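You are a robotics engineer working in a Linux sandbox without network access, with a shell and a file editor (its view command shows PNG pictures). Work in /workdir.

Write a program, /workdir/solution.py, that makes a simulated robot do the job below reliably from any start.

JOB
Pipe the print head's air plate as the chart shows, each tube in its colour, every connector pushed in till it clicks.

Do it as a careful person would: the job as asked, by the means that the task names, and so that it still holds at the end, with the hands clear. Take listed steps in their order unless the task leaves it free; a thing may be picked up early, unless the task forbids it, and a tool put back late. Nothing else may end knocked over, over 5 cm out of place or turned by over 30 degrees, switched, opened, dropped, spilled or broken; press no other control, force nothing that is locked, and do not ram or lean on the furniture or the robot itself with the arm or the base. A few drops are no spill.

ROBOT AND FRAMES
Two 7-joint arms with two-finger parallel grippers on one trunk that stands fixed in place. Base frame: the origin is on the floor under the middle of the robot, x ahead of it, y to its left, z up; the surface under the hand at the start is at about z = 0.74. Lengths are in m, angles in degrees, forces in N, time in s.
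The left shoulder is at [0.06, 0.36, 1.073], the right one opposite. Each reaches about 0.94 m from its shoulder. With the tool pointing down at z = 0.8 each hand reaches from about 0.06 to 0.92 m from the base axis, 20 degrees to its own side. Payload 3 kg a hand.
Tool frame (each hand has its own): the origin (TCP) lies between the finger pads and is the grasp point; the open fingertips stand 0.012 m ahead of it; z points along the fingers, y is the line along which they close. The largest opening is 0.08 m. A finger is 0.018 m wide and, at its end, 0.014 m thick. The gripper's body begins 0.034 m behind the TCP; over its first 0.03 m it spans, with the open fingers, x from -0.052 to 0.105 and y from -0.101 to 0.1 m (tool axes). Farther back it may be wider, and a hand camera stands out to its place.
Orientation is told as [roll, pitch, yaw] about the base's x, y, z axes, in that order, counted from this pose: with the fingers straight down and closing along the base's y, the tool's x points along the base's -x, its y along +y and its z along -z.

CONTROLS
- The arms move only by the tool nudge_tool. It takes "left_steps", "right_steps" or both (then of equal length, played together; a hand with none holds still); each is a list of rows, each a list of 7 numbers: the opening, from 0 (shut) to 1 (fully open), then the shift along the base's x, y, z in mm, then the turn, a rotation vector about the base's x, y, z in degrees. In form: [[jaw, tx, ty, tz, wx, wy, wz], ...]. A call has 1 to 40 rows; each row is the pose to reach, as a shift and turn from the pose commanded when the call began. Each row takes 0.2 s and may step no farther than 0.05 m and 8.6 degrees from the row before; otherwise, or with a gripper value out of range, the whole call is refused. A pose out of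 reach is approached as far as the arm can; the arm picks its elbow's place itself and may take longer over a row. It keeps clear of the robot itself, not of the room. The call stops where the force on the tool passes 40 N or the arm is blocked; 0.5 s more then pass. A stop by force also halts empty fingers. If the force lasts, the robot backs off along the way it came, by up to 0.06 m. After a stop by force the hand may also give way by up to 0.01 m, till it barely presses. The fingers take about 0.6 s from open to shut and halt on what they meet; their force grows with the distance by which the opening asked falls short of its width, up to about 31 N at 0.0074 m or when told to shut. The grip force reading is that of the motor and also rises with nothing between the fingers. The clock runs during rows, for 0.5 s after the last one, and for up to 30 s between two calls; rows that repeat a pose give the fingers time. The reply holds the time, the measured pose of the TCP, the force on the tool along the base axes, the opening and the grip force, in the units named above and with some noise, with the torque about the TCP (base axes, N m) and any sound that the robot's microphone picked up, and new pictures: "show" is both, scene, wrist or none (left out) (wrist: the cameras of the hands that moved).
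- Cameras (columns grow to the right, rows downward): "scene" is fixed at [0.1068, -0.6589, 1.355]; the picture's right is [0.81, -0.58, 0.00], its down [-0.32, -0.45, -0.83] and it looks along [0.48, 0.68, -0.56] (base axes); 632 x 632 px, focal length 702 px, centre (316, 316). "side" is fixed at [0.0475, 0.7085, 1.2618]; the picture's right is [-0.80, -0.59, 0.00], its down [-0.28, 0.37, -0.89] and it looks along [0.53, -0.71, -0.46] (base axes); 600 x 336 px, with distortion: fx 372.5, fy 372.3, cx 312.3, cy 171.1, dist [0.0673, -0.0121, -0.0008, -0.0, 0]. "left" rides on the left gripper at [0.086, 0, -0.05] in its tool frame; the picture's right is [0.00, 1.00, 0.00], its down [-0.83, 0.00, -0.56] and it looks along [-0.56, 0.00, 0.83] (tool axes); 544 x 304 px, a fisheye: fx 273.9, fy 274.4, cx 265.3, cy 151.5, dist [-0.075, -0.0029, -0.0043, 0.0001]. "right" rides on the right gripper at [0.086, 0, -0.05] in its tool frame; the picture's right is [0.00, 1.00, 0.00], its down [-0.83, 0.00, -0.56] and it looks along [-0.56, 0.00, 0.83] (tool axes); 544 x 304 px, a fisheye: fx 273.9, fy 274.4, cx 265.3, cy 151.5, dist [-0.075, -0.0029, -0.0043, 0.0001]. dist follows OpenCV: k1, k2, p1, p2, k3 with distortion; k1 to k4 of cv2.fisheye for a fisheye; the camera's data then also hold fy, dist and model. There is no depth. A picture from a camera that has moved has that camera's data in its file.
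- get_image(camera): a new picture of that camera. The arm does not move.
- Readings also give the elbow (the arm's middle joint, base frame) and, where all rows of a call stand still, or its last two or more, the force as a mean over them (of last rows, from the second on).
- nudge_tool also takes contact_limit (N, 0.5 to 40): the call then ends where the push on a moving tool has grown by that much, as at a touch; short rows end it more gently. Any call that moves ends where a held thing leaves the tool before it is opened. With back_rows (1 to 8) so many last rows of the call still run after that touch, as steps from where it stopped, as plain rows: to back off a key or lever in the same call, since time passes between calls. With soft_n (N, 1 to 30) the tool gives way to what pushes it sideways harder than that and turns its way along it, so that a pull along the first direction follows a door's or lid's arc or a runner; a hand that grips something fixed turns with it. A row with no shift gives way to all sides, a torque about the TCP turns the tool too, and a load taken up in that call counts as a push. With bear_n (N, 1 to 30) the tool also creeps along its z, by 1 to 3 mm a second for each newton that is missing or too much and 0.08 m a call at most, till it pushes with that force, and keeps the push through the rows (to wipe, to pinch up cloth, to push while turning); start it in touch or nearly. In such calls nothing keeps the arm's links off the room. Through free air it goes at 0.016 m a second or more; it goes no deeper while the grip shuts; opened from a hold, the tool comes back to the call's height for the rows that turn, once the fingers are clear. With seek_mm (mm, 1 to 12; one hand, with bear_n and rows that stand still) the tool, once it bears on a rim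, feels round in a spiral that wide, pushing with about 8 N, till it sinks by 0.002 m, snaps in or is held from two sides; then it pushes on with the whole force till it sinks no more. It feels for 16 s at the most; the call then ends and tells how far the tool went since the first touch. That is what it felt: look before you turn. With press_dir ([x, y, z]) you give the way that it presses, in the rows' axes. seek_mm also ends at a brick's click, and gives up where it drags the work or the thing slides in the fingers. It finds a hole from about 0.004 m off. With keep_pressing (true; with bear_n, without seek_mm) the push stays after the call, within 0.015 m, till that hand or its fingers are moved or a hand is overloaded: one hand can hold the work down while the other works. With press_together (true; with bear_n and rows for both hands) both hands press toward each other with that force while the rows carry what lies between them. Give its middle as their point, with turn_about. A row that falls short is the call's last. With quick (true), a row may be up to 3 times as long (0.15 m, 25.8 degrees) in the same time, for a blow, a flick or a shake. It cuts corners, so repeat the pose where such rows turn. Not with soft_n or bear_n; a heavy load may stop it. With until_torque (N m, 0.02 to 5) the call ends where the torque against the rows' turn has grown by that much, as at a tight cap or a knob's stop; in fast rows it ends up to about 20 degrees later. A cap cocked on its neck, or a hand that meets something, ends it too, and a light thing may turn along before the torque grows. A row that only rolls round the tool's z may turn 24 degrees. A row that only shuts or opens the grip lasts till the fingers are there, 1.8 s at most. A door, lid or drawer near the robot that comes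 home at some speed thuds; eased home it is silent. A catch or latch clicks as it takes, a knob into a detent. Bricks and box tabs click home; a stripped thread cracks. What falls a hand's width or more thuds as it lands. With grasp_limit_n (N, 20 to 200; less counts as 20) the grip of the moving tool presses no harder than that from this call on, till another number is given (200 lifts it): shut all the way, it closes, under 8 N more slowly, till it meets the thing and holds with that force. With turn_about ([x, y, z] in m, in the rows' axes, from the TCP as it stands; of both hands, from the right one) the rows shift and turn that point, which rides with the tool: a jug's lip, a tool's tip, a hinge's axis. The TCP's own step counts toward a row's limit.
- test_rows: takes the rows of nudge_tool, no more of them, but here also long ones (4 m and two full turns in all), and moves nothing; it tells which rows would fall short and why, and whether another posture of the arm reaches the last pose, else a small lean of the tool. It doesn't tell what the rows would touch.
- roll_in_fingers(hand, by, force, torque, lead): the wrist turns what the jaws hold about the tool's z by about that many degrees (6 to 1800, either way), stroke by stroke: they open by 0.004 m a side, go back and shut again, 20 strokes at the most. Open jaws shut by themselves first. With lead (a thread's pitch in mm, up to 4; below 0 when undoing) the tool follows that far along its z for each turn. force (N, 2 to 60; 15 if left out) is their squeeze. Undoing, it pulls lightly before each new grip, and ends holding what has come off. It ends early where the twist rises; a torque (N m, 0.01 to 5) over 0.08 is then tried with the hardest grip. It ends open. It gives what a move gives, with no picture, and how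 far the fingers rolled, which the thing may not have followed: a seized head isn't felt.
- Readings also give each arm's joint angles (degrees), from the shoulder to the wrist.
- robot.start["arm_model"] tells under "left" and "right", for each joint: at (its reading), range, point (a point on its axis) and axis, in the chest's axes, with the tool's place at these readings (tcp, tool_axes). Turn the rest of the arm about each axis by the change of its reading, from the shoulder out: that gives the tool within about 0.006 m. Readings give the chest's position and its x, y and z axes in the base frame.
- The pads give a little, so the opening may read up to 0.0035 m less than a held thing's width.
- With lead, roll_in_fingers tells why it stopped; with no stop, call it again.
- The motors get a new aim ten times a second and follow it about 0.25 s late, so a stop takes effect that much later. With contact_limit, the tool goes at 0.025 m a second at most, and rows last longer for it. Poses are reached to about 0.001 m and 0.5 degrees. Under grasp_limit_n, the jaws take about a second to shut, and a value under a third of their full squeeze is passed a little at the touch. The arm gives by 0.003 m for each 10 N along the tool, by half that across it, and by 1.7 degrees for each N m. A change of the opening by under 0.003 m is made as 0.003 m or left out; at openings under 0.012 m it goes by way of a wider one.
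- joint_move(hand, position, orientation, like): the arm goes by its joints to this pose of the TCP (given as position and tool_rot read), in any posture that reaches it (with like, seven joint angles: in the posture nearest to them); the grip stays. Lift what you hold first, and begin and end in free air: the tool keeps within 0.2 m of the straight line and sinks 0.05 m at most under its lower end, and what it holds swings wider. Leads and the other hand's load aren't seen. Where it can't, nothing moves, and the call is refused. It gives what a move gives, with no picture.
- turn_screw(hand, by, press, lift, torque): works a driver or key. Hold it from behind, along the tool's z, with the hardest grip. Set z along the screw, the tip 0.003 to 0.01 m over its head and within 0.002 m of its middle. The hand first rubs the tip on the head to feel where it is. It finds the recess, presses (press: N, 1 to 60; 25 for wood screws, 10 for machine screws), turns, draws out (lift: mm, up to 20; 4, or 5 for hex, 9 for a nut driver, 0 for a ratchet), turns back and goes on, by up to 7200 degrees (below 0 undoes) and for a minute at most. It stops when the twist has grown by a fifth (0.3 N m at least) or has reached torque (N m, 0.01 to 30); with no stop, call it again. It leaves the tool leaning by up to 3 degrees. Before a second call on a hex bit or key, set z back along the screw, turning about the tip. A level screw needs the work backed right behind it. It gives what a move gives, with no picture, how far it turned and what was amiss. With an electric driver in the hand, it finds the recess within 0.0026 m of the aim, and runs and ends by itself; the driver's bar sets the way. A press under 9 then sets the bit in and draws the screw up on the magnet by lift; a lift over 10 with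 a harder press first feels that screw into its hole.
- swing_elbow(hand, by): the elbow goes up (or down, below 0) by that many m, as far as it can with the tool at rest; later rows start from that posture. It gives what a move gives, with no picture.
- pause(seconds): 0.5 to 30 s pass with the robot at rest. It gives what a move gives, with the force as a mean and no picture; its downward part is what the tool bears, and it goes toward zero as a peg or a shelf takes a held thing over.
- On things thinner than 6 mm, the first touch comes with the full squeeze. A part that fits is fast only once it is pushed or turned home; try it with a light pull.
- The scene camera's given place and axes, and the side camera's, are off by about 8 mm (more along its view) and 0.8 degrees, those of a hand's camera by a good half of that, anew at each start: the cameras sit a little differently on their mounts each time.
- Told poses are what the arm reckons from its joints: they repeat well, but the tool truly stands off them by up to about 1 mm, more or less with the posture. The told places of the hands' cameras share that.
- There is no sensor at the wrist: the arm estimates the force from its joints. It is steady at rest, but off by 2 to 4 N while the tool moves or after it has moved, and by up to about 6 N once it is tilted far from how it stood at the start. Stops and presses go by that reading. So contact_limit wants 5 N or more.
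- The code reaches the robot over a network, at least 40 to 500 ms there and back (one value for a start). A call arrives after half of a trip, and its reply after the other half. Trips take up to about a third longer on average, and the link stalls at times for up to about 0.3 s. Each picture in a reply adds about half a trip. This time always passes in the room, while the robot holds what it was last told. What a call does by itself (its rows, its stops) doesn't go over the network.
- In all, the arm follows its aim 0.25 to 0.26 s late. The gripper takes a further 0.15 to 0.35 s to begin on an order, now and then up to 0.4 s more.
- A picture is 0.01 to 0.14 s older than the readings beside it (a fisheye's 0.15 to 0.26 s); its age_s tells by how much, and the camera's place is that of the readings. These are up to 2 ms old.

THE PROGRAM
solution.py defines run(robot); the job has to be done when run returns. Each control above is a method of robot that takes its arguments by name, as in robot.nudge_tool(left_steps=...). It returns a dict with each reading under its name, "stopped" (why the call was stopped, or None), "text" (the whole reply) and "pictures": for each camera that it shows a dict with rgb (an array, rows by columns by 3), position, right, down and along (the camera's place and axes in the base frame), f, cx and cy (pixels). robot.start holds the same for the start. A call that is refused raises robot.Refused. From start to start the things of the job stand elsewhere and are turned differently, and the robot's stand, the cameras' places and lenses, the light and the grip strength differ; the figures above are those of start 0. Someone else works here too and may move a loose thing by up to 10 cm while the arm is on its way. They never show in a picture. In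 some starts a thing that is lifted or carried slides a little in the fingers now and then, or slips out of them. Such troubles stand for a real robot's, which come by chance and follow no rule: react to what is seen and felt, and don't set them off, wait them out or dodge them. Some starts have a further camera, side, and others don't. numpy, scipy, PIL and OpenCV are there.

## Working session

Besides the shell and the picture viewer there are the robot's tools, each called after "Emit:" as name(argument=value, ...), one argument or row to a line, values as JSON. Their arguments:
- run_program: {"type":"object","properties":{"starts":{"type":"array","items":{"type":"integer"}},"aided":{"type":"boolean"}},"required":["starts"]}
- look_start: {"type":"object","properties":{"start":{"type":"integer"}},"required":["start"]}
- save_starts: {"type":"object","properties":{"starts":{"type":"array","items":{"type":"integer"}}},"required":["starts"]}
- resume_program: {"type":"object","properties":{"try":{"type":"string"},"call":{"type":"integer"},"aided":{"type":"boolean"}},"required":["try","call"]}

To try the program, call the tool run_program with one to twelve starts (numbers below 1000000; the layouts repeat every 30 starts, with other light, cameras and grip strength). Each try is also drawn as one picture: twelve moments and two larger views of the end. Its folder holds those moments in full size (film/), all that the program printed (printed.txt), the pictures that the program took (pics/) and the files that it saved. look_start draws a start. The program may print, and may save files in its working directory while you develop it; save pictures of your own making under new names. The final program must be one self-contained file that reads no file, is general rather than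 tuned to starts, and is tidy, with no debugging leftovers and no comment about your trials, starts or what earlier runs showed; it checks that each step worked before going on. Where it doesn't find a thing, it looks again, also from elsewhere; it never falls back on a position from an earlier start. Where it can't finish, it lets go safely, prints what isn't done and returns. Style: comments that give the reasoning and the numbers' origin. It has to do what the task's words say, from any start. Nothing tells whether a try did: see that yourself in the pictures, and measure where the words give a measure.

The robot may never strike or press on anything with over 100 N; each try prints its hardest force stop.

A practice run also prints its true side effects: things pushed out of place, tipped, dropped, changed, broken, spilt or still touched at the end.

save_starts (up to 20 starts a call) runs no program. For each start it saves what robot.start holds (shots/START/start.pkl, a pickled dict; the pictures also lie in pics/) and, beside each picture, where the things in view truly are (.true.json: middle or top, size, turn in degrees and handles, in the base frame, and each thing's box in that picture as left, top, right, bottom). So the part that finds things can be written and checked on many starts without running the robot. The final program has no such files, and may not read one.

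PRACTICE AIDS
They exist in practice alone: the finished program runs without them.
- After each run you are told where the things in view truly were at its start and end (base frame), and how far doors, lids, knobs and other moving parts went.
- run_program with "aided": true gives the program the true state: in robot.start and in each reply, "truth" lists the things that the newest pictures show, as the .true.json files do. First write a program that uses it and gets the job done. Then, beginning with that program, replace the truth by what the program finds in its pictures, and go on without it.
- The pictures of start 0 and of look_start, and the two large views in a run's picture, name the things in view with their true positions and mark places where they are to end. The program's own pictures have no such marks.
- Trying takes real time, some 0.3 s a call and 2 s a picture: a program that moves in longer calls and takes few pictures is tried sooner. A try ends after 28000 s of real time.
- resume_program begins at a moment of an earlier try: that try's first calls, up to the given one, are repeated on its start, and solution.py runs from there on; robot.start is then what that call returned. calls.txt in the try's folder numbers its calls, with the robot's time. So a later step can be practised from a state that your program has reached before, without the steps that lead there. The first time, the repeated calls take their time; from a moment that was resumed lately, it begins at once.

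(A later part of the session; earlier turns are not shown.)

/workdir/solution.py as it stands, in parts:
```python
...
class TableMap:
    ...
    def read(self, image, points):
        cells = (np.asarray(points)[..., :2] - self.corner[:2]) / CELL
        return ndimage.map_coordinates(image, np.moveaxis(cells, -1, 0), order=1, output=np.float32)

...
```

View /workdir/v/a.png

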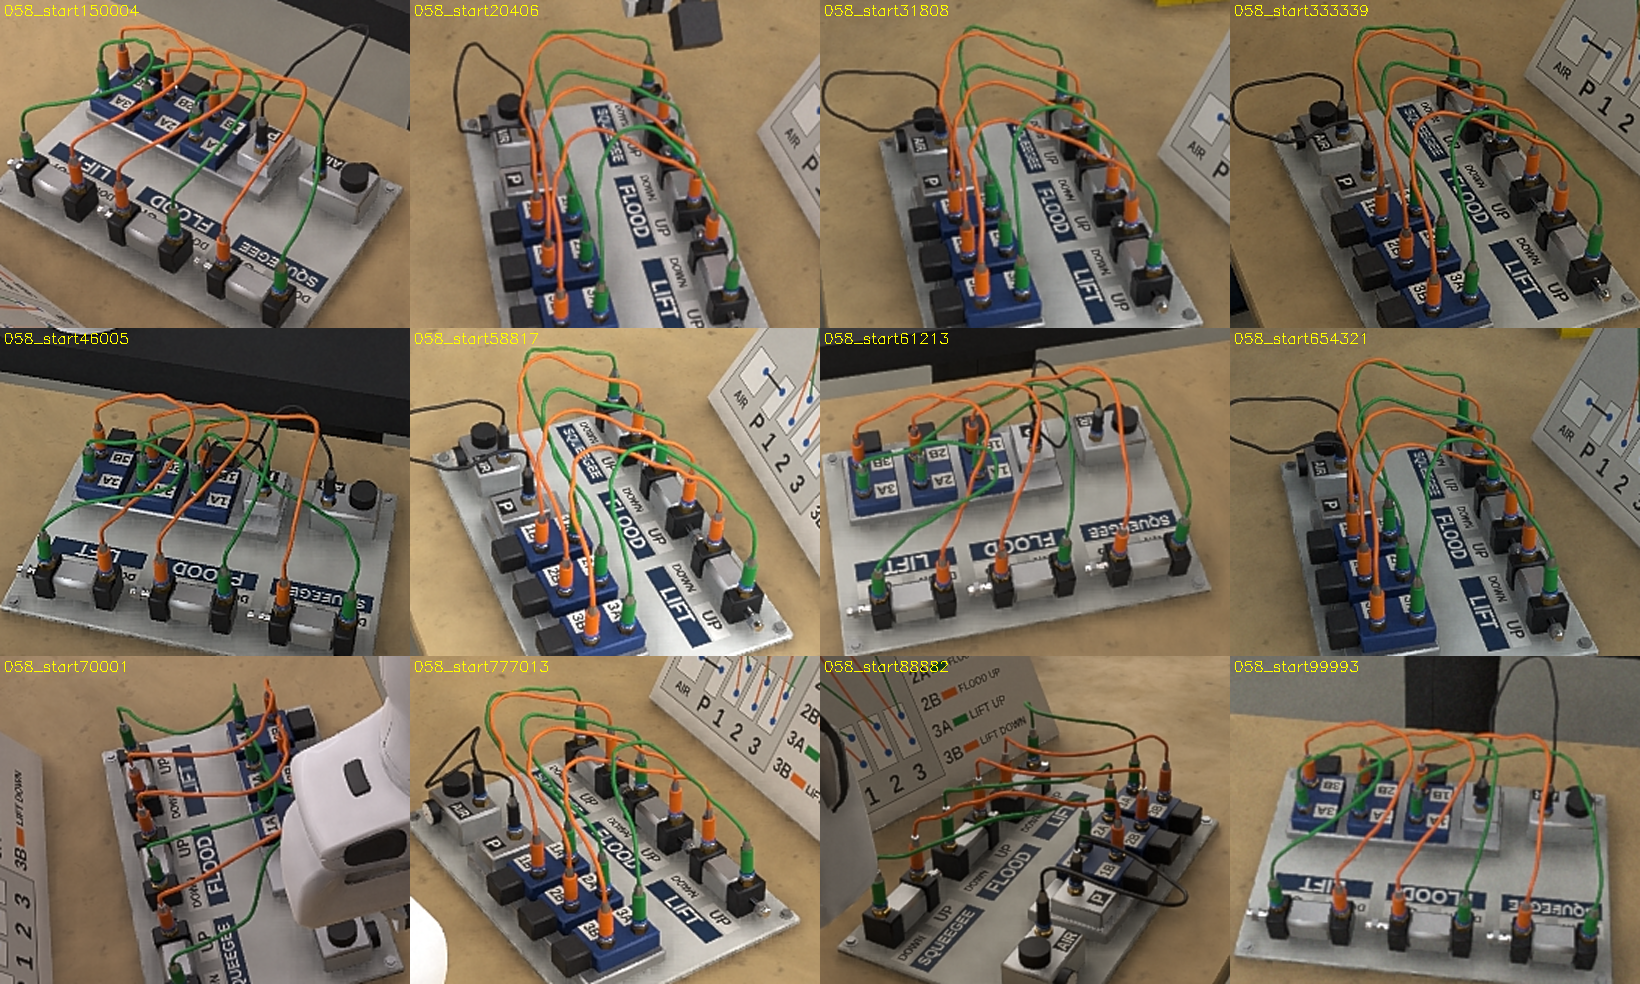

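```bash
cd /workdir && cat final.sh && ./final.sh; wc -l solution.py; grep -n "dbg\|pickle\|open(" solution.py | head; awk 'length>120' solution.py | wc -l; python -c "import ast;ast.parse(open('solution.py').read());print('ok')"; cp solution.py final_060.py; diff final_054.py solution.py
```

```text
#!/bin/sh
# the single file without the debugging hooks
cd /workdir; cat src/[a-z]_*.py | grep -v '#DBG$' > solution.py; python3 -m py_compile solution.py
1311 solution.py
0
ok
683a684,686
> # With a connector home in these ports the camera hangs only 5 mm over a valve, and it sinks 2.3 mm for
> # each degree that the hand leans. There the hand leans a little less, and never rocks the camera down.
> OVER_VALVE = {"P", "1B"}
720a724,732
> def consensus(measured):
>     """The newest of several measures of a held connector. Its distance from the camera is the least
>     sure, so that is the median of them all."""
>     newest = measured[-1]
>     outwards = np.cross([0, 1, 0], newest.axis)
>     errors = [(other.middle - newest.middle) @ outwards for other in measured]
>     return Connector(newest.middle + outwards * np.median(errors), newest.axis)
> 
> 
859c871,872
<                 rig.go(hand, [*point[:2], TABLE + 0.009], axes, stride=0.001, contact_limit=6)
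---
>                 # Nothing cushions that touch, so it is made at 2.5 mm a second.
>                 rig.go(hand, [*point[:2], TABLE + 0.009], axes, stride=0.0005, contact_limit=6)
989c1002
<     def press_home(self, bearing, rest):
---
>     def press_home(self, name, rest):
994,995c1007,1009
<         rig, floor = self.rig, self.rig.place("right")[2] - 0.007
<         plan = [(load, angle) for load in (20, 24, 28) for angle in 2.5 * np.array([-1, -1, 1, 1, 1, 1, -1, -1])]
---
>         rig, bearing, floor = self.rig, APPROACH[name], self.rig.place("right")[2] - 0.007
>         rocks = [-1, -1, 1, 1] + ([] if name in OVER_VALVE else [1, 1, -1, -1])
>         plan = [(load, 2.5 * way) for load in (20, 24, 28) for way in rocks]
1007c1021,1024
<             rig.go("right", rig.place("right") + shift, rock @ rig.axes("right"), hold=2, contact_limit=40)
---
>             # The pads cushion the stem, so a stop means that the hand itself has met something.
>             if not rig.go("right", rig.place("right") + shift, rock @ rig.axes("right"),
>                           hold=2, stride=0.0016, swing=1.3, contact_limit=40):
>                 break
1027c1044
<     def work_home(self, colour, held, port, bearing, rest):
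---
>     def work_home(self, name, colour, held, port, rest):
1031c1048
<         self.press_home(bearing, rest)
---
>         self.press_home(name, rest)
1040c1057
<             held = self.grip_in_port(port, 0.008, bearing)
---
>             held = self.grip_in_port(port, 0.008, APPROACH[name])
1043c1060
<             self.press_home(bearing, rest)
---
>             self.press_home(name, rest)
1051c1068
<             axes = slanted(bearing, angle_between(held.axis, UP))
---
>             axes = slanted(bearing, angle_between(held.axis, UP) - (1.5 if name in OVER_VALVE else 0))
1077,1081c1094
<         port = meeting_point(rays, port)
<         # The connector's distance from the camera is the least sure, so it is the median of the three.
<         outwards = np.cross([0, 1, 0], held.axis)
<         errors = [(other.middle - measured[-1].middle) @ outwards for other in measured]
<         held = Connector(measured[-1].middle + outwards * np.median(errors), held.axis)
---
>         port, held = meeting_point(rays, port), consensus(measured)
1099,1101c1112,1114
<             # the collar it seems so too, but there it also stands well off.
<             if ON_COLLAR < depth < (SEAT if np.linalg.norm(aside) < 0.0035 else AT_CATCH):
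<                 held = self.work_home(colour, held, port, bearing, rest)
---
>             # the collar it seems so too, 9 mm deep, but there it also stands 5 mm off.
>             if ON_COLLAR < depth < SEAT - 0.4 * np.linalg.norm(aside):
>                 measured = [self.work_home(name, colour, held, port, rest)]
1112c1125,1126
<             held = self.in_hand(colour, held) or held
---
>             measured.append(self.in_hand(colour, measured[-1]) or measured[-1])
>             held = consensus(measured)
```

Emit:
run_program(
  starts=[510006,510038,510073,510105,510137,510170,510202,510234,510269,510301,510334,510371],
)

```text
start 510006: the program ran to its end; ended at 1323 s after 638 calls; force stops 1, the hardest at 40 N; side effects: none; picture: runs/060_start510006/film.png
truly, at the start (base frame, m): black air tube middle [0.392, 0.297, 0.744]; black tube connector middle [0.323, 0.218, 0.746], turned -34.0 degrees; black tube connector middle [0.357, 0.2, 0.746], turned -30.0 degrees; green air tube middle [0.647, 0.28, 0.743]; green tube connector middle [0.626, 0.178, 0.746], turned 19.0 degrees; green tube connector middle [0.666, 0.178, 0.746], turned 170.0 degrees; orange air tube middle [0.552, 0.311, 0.743]; orange tube connector middle [0.499, 0.221, 0.746], turned 8.0 degrees; orange tube connector middle [0.536, 0.208, 0.746], turned 8.0 degrees; green air tube middle [0.373, -0.453, 0.745]; green tube connector middle [0.313, -0.366, 0.746], turned -157.0 degrees; green tube connector middle [0.356, -0.35, 0.746], turned -160.0 degrees; orange air tube middle [0.411, -0.452, 0.745]; orange tube connector middle [0.426, -0.347, 0.746], turned -17.0 degrees; orange tube connector middle [0.458, -0.362, 0.746], turned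 -18.0 degrees; green air tube middle [0.434, 0.326, 0.743]
truly, at the end (base frame, m): black air tube middle [0.351, 0.009, 0.876]; black tube connector middle [0.406, -0.025, 0.809], turned -56.0 degrees; black tube connector middle [0.404, 0.046, 0.809], turned -56.0 degrees; green air tube middle [0.462, -0.055, 0.876]; green tube connector middle [0.43, -0.155, 0.81], turned -55.0 degrees; green tube connector middle [0.557, -0.032, 0.809], turned -110.0 degrees; orange air tube middle [0.45, 0.003, 0.879]; orange tube connector middle [0.393, -0.093, 0.81], turned -96.0 degrees; orange tube connector middle [0.556, 0.026, 0.81], turned -110.0 degrees; green air tube middle [0.489, -0.167, 0.88]; green tube connector middle [0.557, -0.218, 0.809], turned 81.0 degrees; green tube connector middle [0.43, -0.218, 0.809], turned 115.0 degrees; orange air tube middle [0.456, -0.083, 0.876]; orange tube connector middle [0.393, -0.156, 0.809], turned -85.0 degrees; orange tube connector middle [0.557, -0.096, 0.809], turned -110.0 degrees; green air tube middle [0.459, 0.03, 0.869]

start 510038: the program ran to its end; ended at 1409 s after 653 calls; force stops 0; side effects: none; picture: runs/060_start510038/film.png
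truly, at the start (base frame, m): black air tube middle [0.351, 0.256, 0.743]; black tube connector middle [0.322, 0.156, 0.746], turned 14.0 degrees; black tube connector middle [0.362, 0.152, 0.746], turned 165.0 degrees; green air tube middle [0.683, 0.229, 0.743]; green tube connector middle [0.662, 0.127, 0.746], turned 19.0 degrees; green tube connector middle [0.702, 0.126, 0.746], turned 169.0 degrees; orange air tube middle [0.59, 0.217, 0.743]; orange tube connector middle [0.54, 0.126, 0.746], turned 9.0 degrees; orange tube connector middle [0.578, 0.113, 0.746], turned 9.0 degrees; green air tube middle [0.414, -0.496, 0.744]; green tube connector middle [0.342, -0.42, 0.746], turned 33.0 degrees; green tube connector middle [0.376, -0.398, 0.746], turned 34.0 degrees; orange air tube middle [0.467, -0.481, 0.743]; orange tube connector middle [0.455, -0.377, 0.746], turned 148.0 degrees; orange tube connector middle [0.495, -0.38, 0.746], turned 13.0 degrees; green air tube middle [0.439, 0.269, 0.743]
truly, at the end (base frame, m): black air tube middle [0.347, -0.038, 0.864]; black tube connector middle [0.404, -0.004, 0.809], turned 106.0 degrees; black tube connector middle [0.406, -0.075, 0.809], turned 125.0 degrees; green air tube middle [0.461, -0.108, 0.877]; green tube connector middle [0.43, -0.206, 0.809], turned -55.0 degrees; green tube connector middle [0.557, -0.082, 0.809], turned -108.0 degrees; orange air tube middle [0.451, -0.051, 0.881]; orange tube connector middle [0.393, -0.144, 0.809], turned -96.0 degrees; orange tube connector middle [0.557, -0.024, 0.809], turned -109.0 degrees; green air tube middle [0.488, -0.219, 0.882]; green tube connector middle [0.557, -0.268, 0.81], turned 86.0 degrees; green tube connector middle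 [0.43, -0.268, 0.81], turned 121.0 degrees; orange air tube middle [0.455, -0.135, 0.878]; orange tube connector middle [0.393, -0.206, 0.809], turned -86.0 degrees; orange tube connector middle [0.557, -0.146, 0.809], turned -110.0 degrees; green air tube middle [0.461, -0.024, 0.876]

start 510073: the program ran to its end; ended at 1545 s after 686 calls; force stops 0; side effects: none; picture: runs/060_start510073/film.png
truly, at the start (base frame, m): black air tube middle [0.326, 0.32, 0.743]; black tube connector middle [0.317, 0.216, 0.746], turned 25.0 degrees; black tube connector middle [0.357, 0.22, 0.746], turned 176.0 degrees; green air tube middle [0.607, 0.276, 0.743]; green tube connector middle [0.612, 0.172, 0.746], turned 33.0 degrees; green tube connector middle [0.651, 0.181, 0.746], turned -176.0 degrees; orange air tube middle [0.533, 0.321, 0.743]; orange tube connector middle [0.511, 0.219, 0.746], turned 26.0 degrees; orange tube connector middle [0.551, 0.218, 0.746], turned 26.0 degrees; green air tube middle [0.372, -0.414, 0.743]; green tube connector middle [0.298, -0.341, 0.746], turned 64.0 degrees; green tube connector middle [0.331, -0.318, 0.746], turned -158.0 degrees; orange air tube middle [0.468, -0.469, 0.743]; orange tube connector middle [0.423, -0.375, 0.746], turned 128.0 degrees; orange tube connector middle [0.461, -0.365, 0.746], turned 32.0 degrees; green air tube middle [0.446, 0.288, 0.743]
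truly, at the end (base frame, m): black air tube middle [0.358, -0.002, 0.874]; black tube connector middle [0.403, 0.046, 0.81], turned 105.0 degrees; black tube connector middle [0.406, -0.025, 0.809], turned 124.0 degrees; green air tube middle [0.48, -0.001, 0.863]; green tube connector middle [0.557, 0.09, 0.81], turned 50.0 degrees; green tube connector middle [0.429, -0.095, 0.81], turned 127.0 degrees; orange air tube middle [0.451, -0.003, 0.88]; orange tube connector middle [0.393, -0.094, 0.809], turned -95.0 degrees; orange tube connector middle [0.557, 0.026, 0.809], turned -117.0 degrees; green air tube middle [0.495, -0.153, 0.87]; green tube connector middle [0.43, -0.217, 0.81], turned -75.0 degrees; green tube connector middle [0.557, -0.217, 0.81], turned -115.0 degrees; orange air tube middle [0.454, -0.082, 0.875]; orange tube connector middle [0.393, -0.156, 0.81], turned -85.0 degrees; orange tube connector middle [0.557, -0.096, 0.81], turned -100.0 degrees; green air tube middle [0.46, -0.056, 0.874]

start 510105: the program ran to its end; ended at 1473 s after 716 calls; force stops 0; side effects: none; picture: runs/060_start510105/film.png
truly, at the start (base frame, m): black air tube middle [0.309, 0.187, 0.744]; black tube connector middle [0.275, 0.088, 0.746], turned 166.0 degrees; black tube connector middle [0.315, 0.084, 0.746], turned 172.0 degrees; green air tube middle [0.628, 0.303, 0.743]; green tube connector middle [0.572, 0.215, 0.746], turned -3.0 degrees; green tube connector middle [0.609, 0.2, 0.746], turned 148.0 degrees; orange air tube middle [0.493, 0.308, 0.743]; orange tube connector middle [0.476, 0.205, 0.746], turned 30.0 degrees; orange tube connector middle [0.516, 0.207, 0.746], turned 30.0 degrees; green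 air tube middle [0.367, -0.423, 0.743]; green tube connector middle [0.366, -0.318, 0.746], turned 18.0 degrees; green tube connector middle [0.405, -0.326, 0.746], turned 159.0 degrees; orange air tube middle [0.459, -0.443, 0.743]; orange tube connector middle [0.438, -0.34, 0.746], turned 103.0 degrees; orange tube connector middle [0.478, -0.34, 0.746], turned 19.0 degrees; green air tube middle [0.356, 0.265, 0.743]
truly, at the end (base frame, m): black air tube middle [0.361, 0.009, 0.889]; black tube connector middle [0.406, -0.025, 0.809], turned -55.0 degrees; black tube connector middle [0.404, 0.046, 0.811], turned -54.0 degrees; green air tube middle [0.463, 0.025, 0.878]; green tube connector middle [0.43, -0.094, 0.81], turned -55.0 degrees; green tube connector middle [0.557, 0.09, 0.81], turned -117.0 degrees; orange air tube middle [0.451, -0.001, 0.88]; orange tube connector middle [0.393, -0.093, 0.811], turned -94.0 degrees; orange tube connector middle [0.557, 0.026, 0.809], turned -115.0 degrees; green air tube middle [0.496, -0.154, 0.871]; green tube connector middle [0.43, -0.217, 0.81], turned -73.0 degrees; green tube connector middle [0.557, -0.217, 0.81], turned -111.0 degrees; orange air tube middle [0.455, -0.08, 0.873]; orange tube connector middle [0.557, -0.096, 0.81], turned 71.0 degrees; orange tube connector middle [0.393, -0.156, 0.81], turned 111.0 degrees; green air tube middle [0.457, -0.061, 0.872]

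start 510137: the program ran to its end; ended at 1476 s after 660 calls; force stops 0; side effects: none; picture: runs/060_start510137/film.png
truly, at the start (base frame, m): black air tube middle [0.322, 0.236, 0.743]; black tube connector middle [0.309, 0.133, 0.746], turned 23.0 degrees; black tube connector middle [0.349, 0.135, 0.746], turned 174.0 degrees; green air tube middle [0.559, 0.244, 0.743]; green tube connector middle [0.569, 0.139, 0.746], turned 35.0 degrees; green tube connector middle [0.607, 0.15, 0.746], turned -174.0 degrees; orange air tube middle [0.498, 0.221, 0.743]; orange tube connector middle [0.483, 0.117, 0.746], turned 41.0 degrees; orange tube connector middle [0.523, 0.119, 0.746], turned 56.0 degrees; green air tube middle [0.365, -0.478, 0.743]; green tube connector middle [0.351, -0.374, 0.746], turned 25.0 degrees; green tube connector middle [0.391, -0.376, 0.746], turned 165.0 degrees; orange air tube middle [0.479, -0.506, 0.743]; orange tube connector middle [0.444, -0.408, 0.746], turned 112.0 degrees; orange tube connector middle [0.484, -0.402, 0.746], turned 27.0 degrees; green air tube middle [0.443, 0.269, 0.743]
truly, at the end (base frame, m): black air tube middle [0.347, -0.039, 0.866]; black tube connector middle [0.404, -0.004, 0.809], turned 105.0 degrees; black tube connector middle [0.406, -0.075, 0.811], turned 123.0 degrees; green air tube middle [0.462, -0.106, 0.877]; green tube connector middle [0.43, -0.205, 0.81], turned -58.0 degrees; green tube connector middle [0.557, -0.082, 0.809], turned -121.0 degrees; orange air tube middle [0.453, -0.05, 0.881]; orange tube connector middle [0.393, -0.144, 0.809], turned -95.0 degrees; orange tube connector middle [0.557, -0.024, 0.809], turned -110.0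 degrees; green air tube middle [0.491, -0.214, 0.882]; green tube connector middle [0.557, -0.267, 0.81], turned 79.0 degrees; green tube connector middle [0.431, -0.267, 0.81], turned 117.0 degrees; orange air tube middle [0.457, -0.193, 0.877]; orange tube connector middle [0.393, -0.268, 0.809], turned -84.0 degrees; orange tube connector middle [0.557, -0.204, 0.809], turned -111.0 degrees; green air tube middle [0.462, -0.025, 0.876]

start 510170: the program ran to its end; ended at 1380 s after 661 calls; force stops 0; side effects: none; picture: runs/060_start510170/film.png
truly, at the start (base frame, m): black air tube middle [0.487, 0.388, 0.743]; black tube connector middle [0.44, 0.295, 0.746], turned 3.0 degrees; black tube connector middle [0.478, 0.284, 0.746], turned 154.0 degrees; green air tube middle [0.843, 0.292, 0.743]; green tube connector middle [0.782, 0.207, 0.746], turned -6.0 degrees; green tube connector middle [0.818, 0.19, 0.746], turned 145.0 degrees; orange air tube middle [0.633, 0.428, 0.743]; orange tube connector middle [0.644, 0.324, 0.746], turned 45.0 degrees; orange tube connector middle [0.682, 0.336, 0.746], turned 45.0 degrees; green air tube middle [0.527, -0.379, 0.743]; green tube connector middle [0.519, -0.275, 0.746], turned 22.0 degrees; green tube connector middle [0.558, -0.279, 0.746], turned 163.0 degrees; orange air tube middle [0.613, -0.331, 0.744]; orange tube connector middle [0.594, -0.221, 0.746], turned 13.0 degrees; orange tube connector middle [0.636, -0.236, 0.747], turned -24.0 degrees; green air tube middle [0.573, 0.373, 0.743]
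truly, at the end (base frame, m): black air tube middle [0.497, 0.113, 0.872]; black tube connector middle [0.556, 0.075, 0.809], turned -56.0 degrees; black tube connector middle [0.554, 0.146, 0.81], turned -62.0 degrees; green air tube middle [0.611, 0.047, 0.873]; green tube connector middle [0.58, -0.055, 0.81], turned -55.0 degrees; green tube connector middle [0.707, 0.068, 0.809], turned -119.0 degrees; orange air tube middle [0.601, 0.099, 0.879]; orange tube connector middle [0.543, 0.007, 0.81], turned -96.0 degrees; orange tube connector middle [0.707, 0.126, 0.809], turned -114.0 degrees; green air tube middle [0.645, -0.053, 0.87]; green tube connector middle [0.581, -0.117, 0.81], turned -71.0 degrees; green tube connector middle [0.707, -0.117, 0.811], turned -112.0 degrees; orange air tube middle [0.606, 0.02, 0.872]; orange tube connector middle [0.707, 0.004, 0.81], turned 70.0 degrees; orange tube connector middle [0.543, -0.056, 0.81], turned 108.0 degrees; green air tube middle [0.612, 0.126, 0.876]

start 510202: the program ran to its end; ended at 1470 s after 646 calls; force stops 0; side effects: none; picture: runs/060_start510202/film.png
truly, at the start (base frame, m): black air tube middle [0.407, 0.213, 0.743]; black tube connector middle [0.388, 0.11, 0.746], turned 20.0 degrees; black tube connector middle [0.428, 0.11, 0.746], turned 170.0 degrees; green air tube middle [0.768, 0.11, 0.743]; green tube connector middle [0.79, 0.008, 0.746], turned 42.0 degrees; green tube connector middle [0.827, 0.024, 0.746], turned -167.0 degrees; orange air tube middle [0.564, 0.193, 0.744]; orange tube connector middle [0.598, 0.093, 0.746], turned 29.0 degrees; orange tube connector middle [0.631, 0.114, 0.746], turned 30.0 degrees; green air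 tube middle [0.429, -0.517, 0.743]; green tube connector middle [0.434, -0.412, 0.746], turned 15.0 degrees; green tube connector middle [0.473, -0.422, 0.746], turned 155.0 degrees; orange air tube middle [0.57, -0.555, 0.743]; orange tube connector middle [0.528, -0.459, 0.746], turned 143.0 degrees; orange tube connector middle [0.553, -0.455, 0.746], turned -177.0 degrees; green air tube middle [0.526, 0.178, 0.744]
truly, at the end (base frame, m): black air tube middle [0.447, -0.086, 0.872]; black tube connector middle [0.506, -0.125, 0.81], turned -47.0 degrees; black tube connector middle [0.504, -0.054, 0.809], turned -56.0 degrees; green air tube middle [0.565, -0.076, 0.879]; green tube connector middle [0.53, -0.194, 0.81], turned -54.0 degrees; green tube connector middle [0.657, -0.01, 0.81], turned -119.0 degrees; orange air tube middle [0.551, -0.103, 0.883]; orange tube connector middle [0.657, -0.074, 0.809], turned 54.0 degrees; orange tube connector middle [0.493, -0.194, 0.809], turned 86.0 degrees; green air tube middle [0.588, -0.269, 0.88]; green tube connector middle [0.657, -0.318, 0.809], turned 81.0 degrees; green tube connector middle [0.53, -0.318, 0.81], turned 105.0 degrees; orange air tube middle [0.557, -0.182, 0.877]; orange tube connector middle [0.657, -0.196, 0.809], turned 71.0 degrees; orange tube connector middle [0.493, -0.256, 0.809], turned 112.0 degrees; green air tube middle [0.562, -0.158, 0.877]

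start 510234: the program ran to its end; ended at 1450 s after 653 calls; force stops 0; side effects: none; picture: runs/060_start510234/film.png
truly, at the start (base frame, m): black air tube middle [0.486, 0.367, 0.743]; black tube connector middle [0.458, 0.266, 0.746], turned 15.0 degrees; black tube connector middle [0.498, 0.263, 0.746], turned 165.0 degrees; green air tube middle [0.714, 0.341, 0.744]; green tube connector middle [0.712, 0.241, 0.746], turned 12.0 degrees; green tube connector middle [0.75, 0.239, 0.746], turned 11.0 degrees; orange air tube middle [0.66, 0.341, 0.744]; orange tube connector middle [0.63, 0.237, 0.746], turned 172.0 degrees; orange tube connector middle [0.67, 0.241, 0.746], turned 174.0 degrees; green air tube middle [0.583, -0.388, 0.743]; green tube connector middle [0.513, -0.312, 0.746], turned 42.0 degrees; green tube connector middle [0.546, -0.289, 0.746], turned -175.0 degrees; orange air tube middle [0.626, -0.408, 0.744]; orange tube connector middle [0.593, -0.312, 0.747], turned -161.0 degrees; orange tube connector middle [0.638, -0.3, 0.746], turned 179.0 degrees; green air tube middle [0.574, 0.329, 0.743]
truly, at the end (base frame, m): black air tube middle [0.51, 0.078, 0.894]; black tube connector middle [0.555, 0.025, 0.81], turned -53.0 degrees; black tube connector middle [0.553, 0.096, 0.81], turned -56.0 degrees; green air tube middle [0.609, -0.012, 0.874]; green tube connector middle [0.707, 0.018, 0.809], turned 51.0 degrees; green tube connector middle [0.58, -0.106, 0.81], turned 122.0 degrees; orange air tube middle [0.603, 0.049, 0.883]; orange tube connector middle [0.543, -0.043, 0.81], turned -98.0 degrees; orange tube connector middle [0.707, 0.076, 0.809], turned -112.0 degrees; green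 air tube middle [0.64, -0.12, 0.884]; green tube connector middle [0.707, -0.168, 0.809], turned 77.0 degrees; green tube connector middle [0.58, -0.168, 0.809], turned 118.0 degrees; orange air tube middle [0.605, -0.032, 0.875]; orange tube connector middle [0.543, -0.106, 0.81], turned -85.0 degrees; orange tube connector middle [0.707, -0.046, 0.809], turned -101.0 degrees; green air tube middle [0.613, 0.074, 0.878]

start 510269: the program ran to its end; ended at 1524 s after 666 calls; force stops 0; side effects: none; picture: runs/060_start510269/film.png
truly, at the start (base frame, m): black air tube middle [0.479, 0.187, 0.744]; black tube connector middle [0.421, 0.09, 0.746], turned 155.0 degrees; black tube connector middle [0.465, 0.093, 0.746], turned 151.0 degrees; green air tube middle [0.706, 0.213, 0.743]; green tube connector middle [0.694, 0.109, 0.746], turned 23.0 degrees; green tube connector middle [0.734, 0.112, 0.746], turned 174.0 degrees; orange air tube middle [0.592, 0.168, 0.743]; orange tube connector middle [0.582, 0.064, 0.746], turned 36.0 degrees; orange tube connector middle [0.622, 0.068, 0.746], turned 36.0 degrees; green air tube middle [0.471, -0.571, 0.743]; green tube connector middle [0.445, -0.47, 0.746], turned 33.0 degrees; green tube connector middle [0.485, -0.467, 0.746], turned 171.0 degrees; orange air tube middle [0.534, -0.528, 0.743]; orange tube connector middle [0.535, -0.424, 0.746], turned 101.0 degrees; orange tube connector middle [0.574, -0.432, 0.746], turned 5.0 degrees; green air tube middle [0.528, 0.195, 0.744]
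truly, at the end (base frame, m): black air tube middle [0.446, -0.071, 0.88]; black tube connector middle [0.505, -0.125, 0.81], turned -55.0 degrees; black tube connector middle [0.503, -0.054, 0.81], turned -61.0 degrees; green air tube middle [0.562, -0.158, 0.878]; green tube connector middle [0.53, -0.256, 0.809], turned -55.0 degrees; green tube connector middle [0.657, -0.132, 0.809], turned -113.0 degrees; orange air tube middle [0.552, -0.103, 0.883]; orange tube connector middle [0.493, -0.194, 0.809], turned -96.0 degrees; orange tube connector middle [0.657, -0.074, 0.809], turned -108.0 degrees; green air tube middle [0.589, -0.269, 0.882]; green tube connector middle [0.657, -0.318, 0.809], turned 80.0 degrees; green tube connector middle [0.53, -0.318, 0.809], turned 111.0 degrees; orange air tube middle [0.557, -0.182, 0.877]; orange tube connector middle [0.657, -0.196, 0.809], turned 77.0 degrees; orange tube connector middle [0.493, -0.256, 0.81], turned 113.0 degrees; green air tube middle [0.562, -0.073, 0.876]

start 510301: the program ran to its end; ended at 1379 s after 674 calls; force stops 1, the hardest at 40 N; side effects: none; picture: runs/060_start510301/film.png
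truly, at the start (base frame, m): black air tube middle [0.376, 0.256, 0.743]; black tube connector middle [0.34, 0.158, 0.746], turned 10.0 degrees; black tube connector middle [0.379, 0.152, 0.746], turned 161.0 degrees; green air tube middle [0.657, 0.222, 0.745]; green tube connector middle [0.695, 0.126, 0.746], turned 34.0 degrees; green tube connector middle [0.73, 0.145, 0.746], turned 34.0 degrees; orange air tube middle [0.608, 0.26, 0.743]; orange tube connector middle [0.549, 0.173, 0.746], turned 11.0 degrees; orange tube connector middle [0.586, 0.157, 0.746], turned 24.0 degrees; green air tube middle [0.389, -0.472, 0.743]; green tube connector middle [0.345, -0.378, 0.746], turned 43.0 degrees; green tube connector middle [0.383, -0.368, 0.746], turned -177.0 degrees; orange air tube middle [0.498, -0.481, 0.743]; orange tube connector middle [0.488, -0.377, 0.746], turned 98.0 degrees; orange tube connector middle [0.528, -0.381, 0.746], turned 13.0 degrees; green air tube middle [0.503, 0.249, 0.743]
truly, at the end (base frame, m): black air tube middle [0.397, -0.021, 0.882]; black tube connector middle [0.455, -0.075, 0.81], turned -45.0 degrees; black tube connector middle [0.453, -0.004, 0.81], turned -58.0 degrees; green air tube middle [0.528, -0.054, 0.867]; green tube connector middle [0.607, 0.04, 0.81], turned 54.0 degrees; green tube connector middle [0.479, -0.144, 0.809], turned 127.0 degrees; orange air tube middle [0.501, -0.052, 0.881]; orange tube connector middle [0.443, -0.143, 0.811], turned -93.0 degrees; orange tube connector middle [0.607, -0.024, 0.809], turned -119.0 degrees; green air tube middle [0.539, -0.219, 0.882]; green tube connector middle [0.607, -0.268, 0.809], turned 76.0 degrees; green tube connector middle [0.48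, -0.268, 0.809], turned 118.0 degrees; orange air tube middle [0.506, -0.132, 0.877]; orange tube connector middle [0.607, -0.146, 0.81], turned 72.0 degrees; orange tube connector middle [0.443, -0.206, 0.809], turned 107.0 degrees; green air tube middle [0.511, -0.108, 0.877]

start 510334: the program ran to its end; ended at 1435 s after 680 calls; force stops 0; side effects: none; picture: runs/060_start510334/film.png
truly, at the start (base frame, m): black air tube middle [0.376, 0.266, 0.743]; black tube connector middle [0.381, 0.162, 0.746], turned 137.0 degrees; black tube connector middle [0.419, 0.171, 0.746], turned -177.0 degrees; green air tube middle [0.819, 0.228, 0.743]; green tube connector middle [0.742, 0.157, 0.746], turned -18.0 degrees; green tube connector middle [0.774, 0.134, 0.746], turned 133.0 degrees; orange air tube middle [0.632, 0.258, 0.743]; orange tube connector middle [0.583, 0.165, 0.746], turned 11.0 degrees; orange tube connector middle [0.622, 0.154, 0.746], turned 11.0 degrees; green air tube middle [0.398, -0.439, 0.743]; green tube connector middle [0.377, -0.337, 0.746], turned 29.0 degrees; green tube connector middle [0.418, -0.337, 0.746], turned 169.0 degrees; orange air tube middle [0.588, -0.502, 0.743]; orange tube connector middle [0.523, -0.42, 0.746], turned 131.0 degrees; orange tube connector middle [0.558, -0.402, 0.746], turned 46.0 degrees; green air tube middle [0.53, 0.28, 0.743]
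truly, at the end (base frame, m): black air tube middle [0.446, -0.038, 0.864]; black tube connector middle [0.504, -0.004, 0.81], turned 106.0 degrees; black tube connector middle [0.506, -0.075, 0.809], turned 127.0 degrees; green air tube middle [0.56, -0.108, 0.875]; green tube connector middle [0.53, -0.206, 0.81], turned -56.0 degrees; green tube connector middle [0.657, -0.082, 0.809], turned -110.0 degrees; orange air tube middle [0.552, -0.053, 0.881]; orange tube connector middle [0.493, -0.144, 0.809], turned -96.0 degrees; orange tube connector middle [0.657, -0.024, 0.809], turned -111.0 degrees; green air tube middle [0.588, -0.219, 0.881]; green tube connector middle [0.657, -0.268, 0.809], turned 74.0 degrees; green tube connector middle [0.53, -0.268, 0.809], turned 118.0 degrees; orange air tube middle [0.557, -0.13, 0.875]; orange tube connector middle [0.657, -0.146, 0.81], turned 70.0 degrees; orange tube connector middle [0.493, -0.206, 0.811], turned 111.0 degrees; green air tube middle [0.561, -0.024, 0.875]

start 510371: the program ran to its end; ended at 1624 s after 670 calls; force stops 0; side effects: none; picture: runs/060_start510371/film.png
truly, at the start (base frame, m): black air tube middle [0.369, 0.41, 0.742]; black tube connector middle [0.41, 0.314, 0.746], turned -146.0 degrees; black tube connector middle [0.443, 0.337, 0.747], turned -150.0 degrees; green air tube middle [0.677, 0.38, 0.744]; green tube connector middle [0.693, 0.278, 0.746], turned 17.0 degrees; green tube connector middle [0.732, 0.289, 0.746], turned 21.0 degrees; orange air tube middle [0.622, 0.42, 0.745]; orange tube connector middle [0.595, 0.319, 0.746], turned 176.0 degrees; orange tube connector middle [0.635, 0.317, 0.746], turned 176.0 degrees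; green air tube middle [0.432, -0.331, 0.743]; green tube connector middle [0.385, -0.238, 0.746], turned 45.0 degrees; green tube connector middle [0.423, -0.227, 0.746], turned -175.0 degrees; orange air tube middle [0.577, -0.318, 0.743]; orange tube connector middle [0.532, -0.223, 0.746], turned 117.0 degrees; orange tube connector middle [0.571, -0.214, 0.746], turned 33.0 degrees; green air tube middle [0.448, 0.294, 0.743]
truly, at the end (base frame, m): black air tube middle [0.448, 0.111, 0.866]; black tube connector middle [0.504, 0.146, 0.81], turned 106.0 degrees; black tube connector middle [0.506, 0.075, 0.809], turned 127.0 degrees; green air tube middle [0.56, 0.046, 0.873]; green tube connector middle [0.53, -0.055, 0.81], turned -53.0 degrees; green tube connector middle [0.656, 0.068, 0.81], turned -116.0 degrees; orange air tube middle [0.551, 0.098, 0.88]; orange tube connector middle [0.493, 0.006, 0.809], turned -96.0 degrees; orange tube connector middle [0.657, 0.126, 0.81], turned -108.0 degrees; green air tube middle [0.588, -0.071, 0.885]; green tube connector middle [0.657, -0.118, 0.809], turned 81.0 degrees; green tube connector middle [0.53, -0.118, 0.809], turned 121.0 degrees; orange air tube middle [0.557, 0.021, 0.872]; orange tube connector middle [0.657, 0.004, 0.81], turned 71.0 degrees; orange tube connector middle [0.493, -0.056, 0.81], turned 111.0 degrees; green air tube middle [0.567, 0.132, 0.872]
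```

```bash
cd /workdir && cmp solution.py final_060.py && for d in runs/060_*; do echo "$d printed: $(wc -c < $d/printed.txt) clicks: $(grep -ci click $d/calls.txt)"; done; cat t62.py; python t62.py 060; ls v/end_060*; grep -i "force\|stop" runs/060_start510006/calls.txt | head; grep -i "force\|stop" runs/060_start510301/calls.txt | head; head -3 runs/060_start510006/calls.txt; ls runs/060_start510006
```

```text
runs/060_start510006 printed: 0 clicks: 0
runs/060_start510038 printed: 0 clicks: 0
runs/060_start510073 printed: 0 clicks: 0
runs/060_start510105 printed: 0 clicks: 0
runs/060_start510137 printed: 0 clicks: 0
runs/060_start510170 printed: 0 clicks: 0
runs/060_start510202 printed: 0 clicks: 0
runs/060_start510234 printed: 0 clicks: 0
runs/060_start510269 printed: 0 clicks: 0
runs/060_start510301 printed: 0 clicks: 0
runs/060_start510334 printed: 0 clicks: 0
runs/060_start510371 printed: 0 clicks: 0
import sys,glob
from PIL import Image, ImageDraw
run=sys.argv[1]
ds=sorted(glob.glob(f'runs/{run}_start*'),key=lambda d:int(d.split('start')[1]))
for k in range(0,len(ds),4):
    out=Image.new('RGB',(1280,1600))
    for i,d in enumerate(ds[k:k+4]):
        im=Image.open(d+'/film.png').convert('RGB')
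        W,H=im.size
        out.paste(im.crop((0,H-400,W,H)),(0,400*i))
        ImageDraw.Draw(out).text((5,400*i+380),d,fill=(255,0,0))
    out.save(f'v/end_{run}_{k//4}.png')
v/end_060_0.png
v/end_060_1.png
v/end_060_2.png
1 3.0 s nudge_tool
2 4.0 s joint_move
3 5.8 s nudge_tool
calls.txt
film
film.png
pics
printed.txt
solution.py
```

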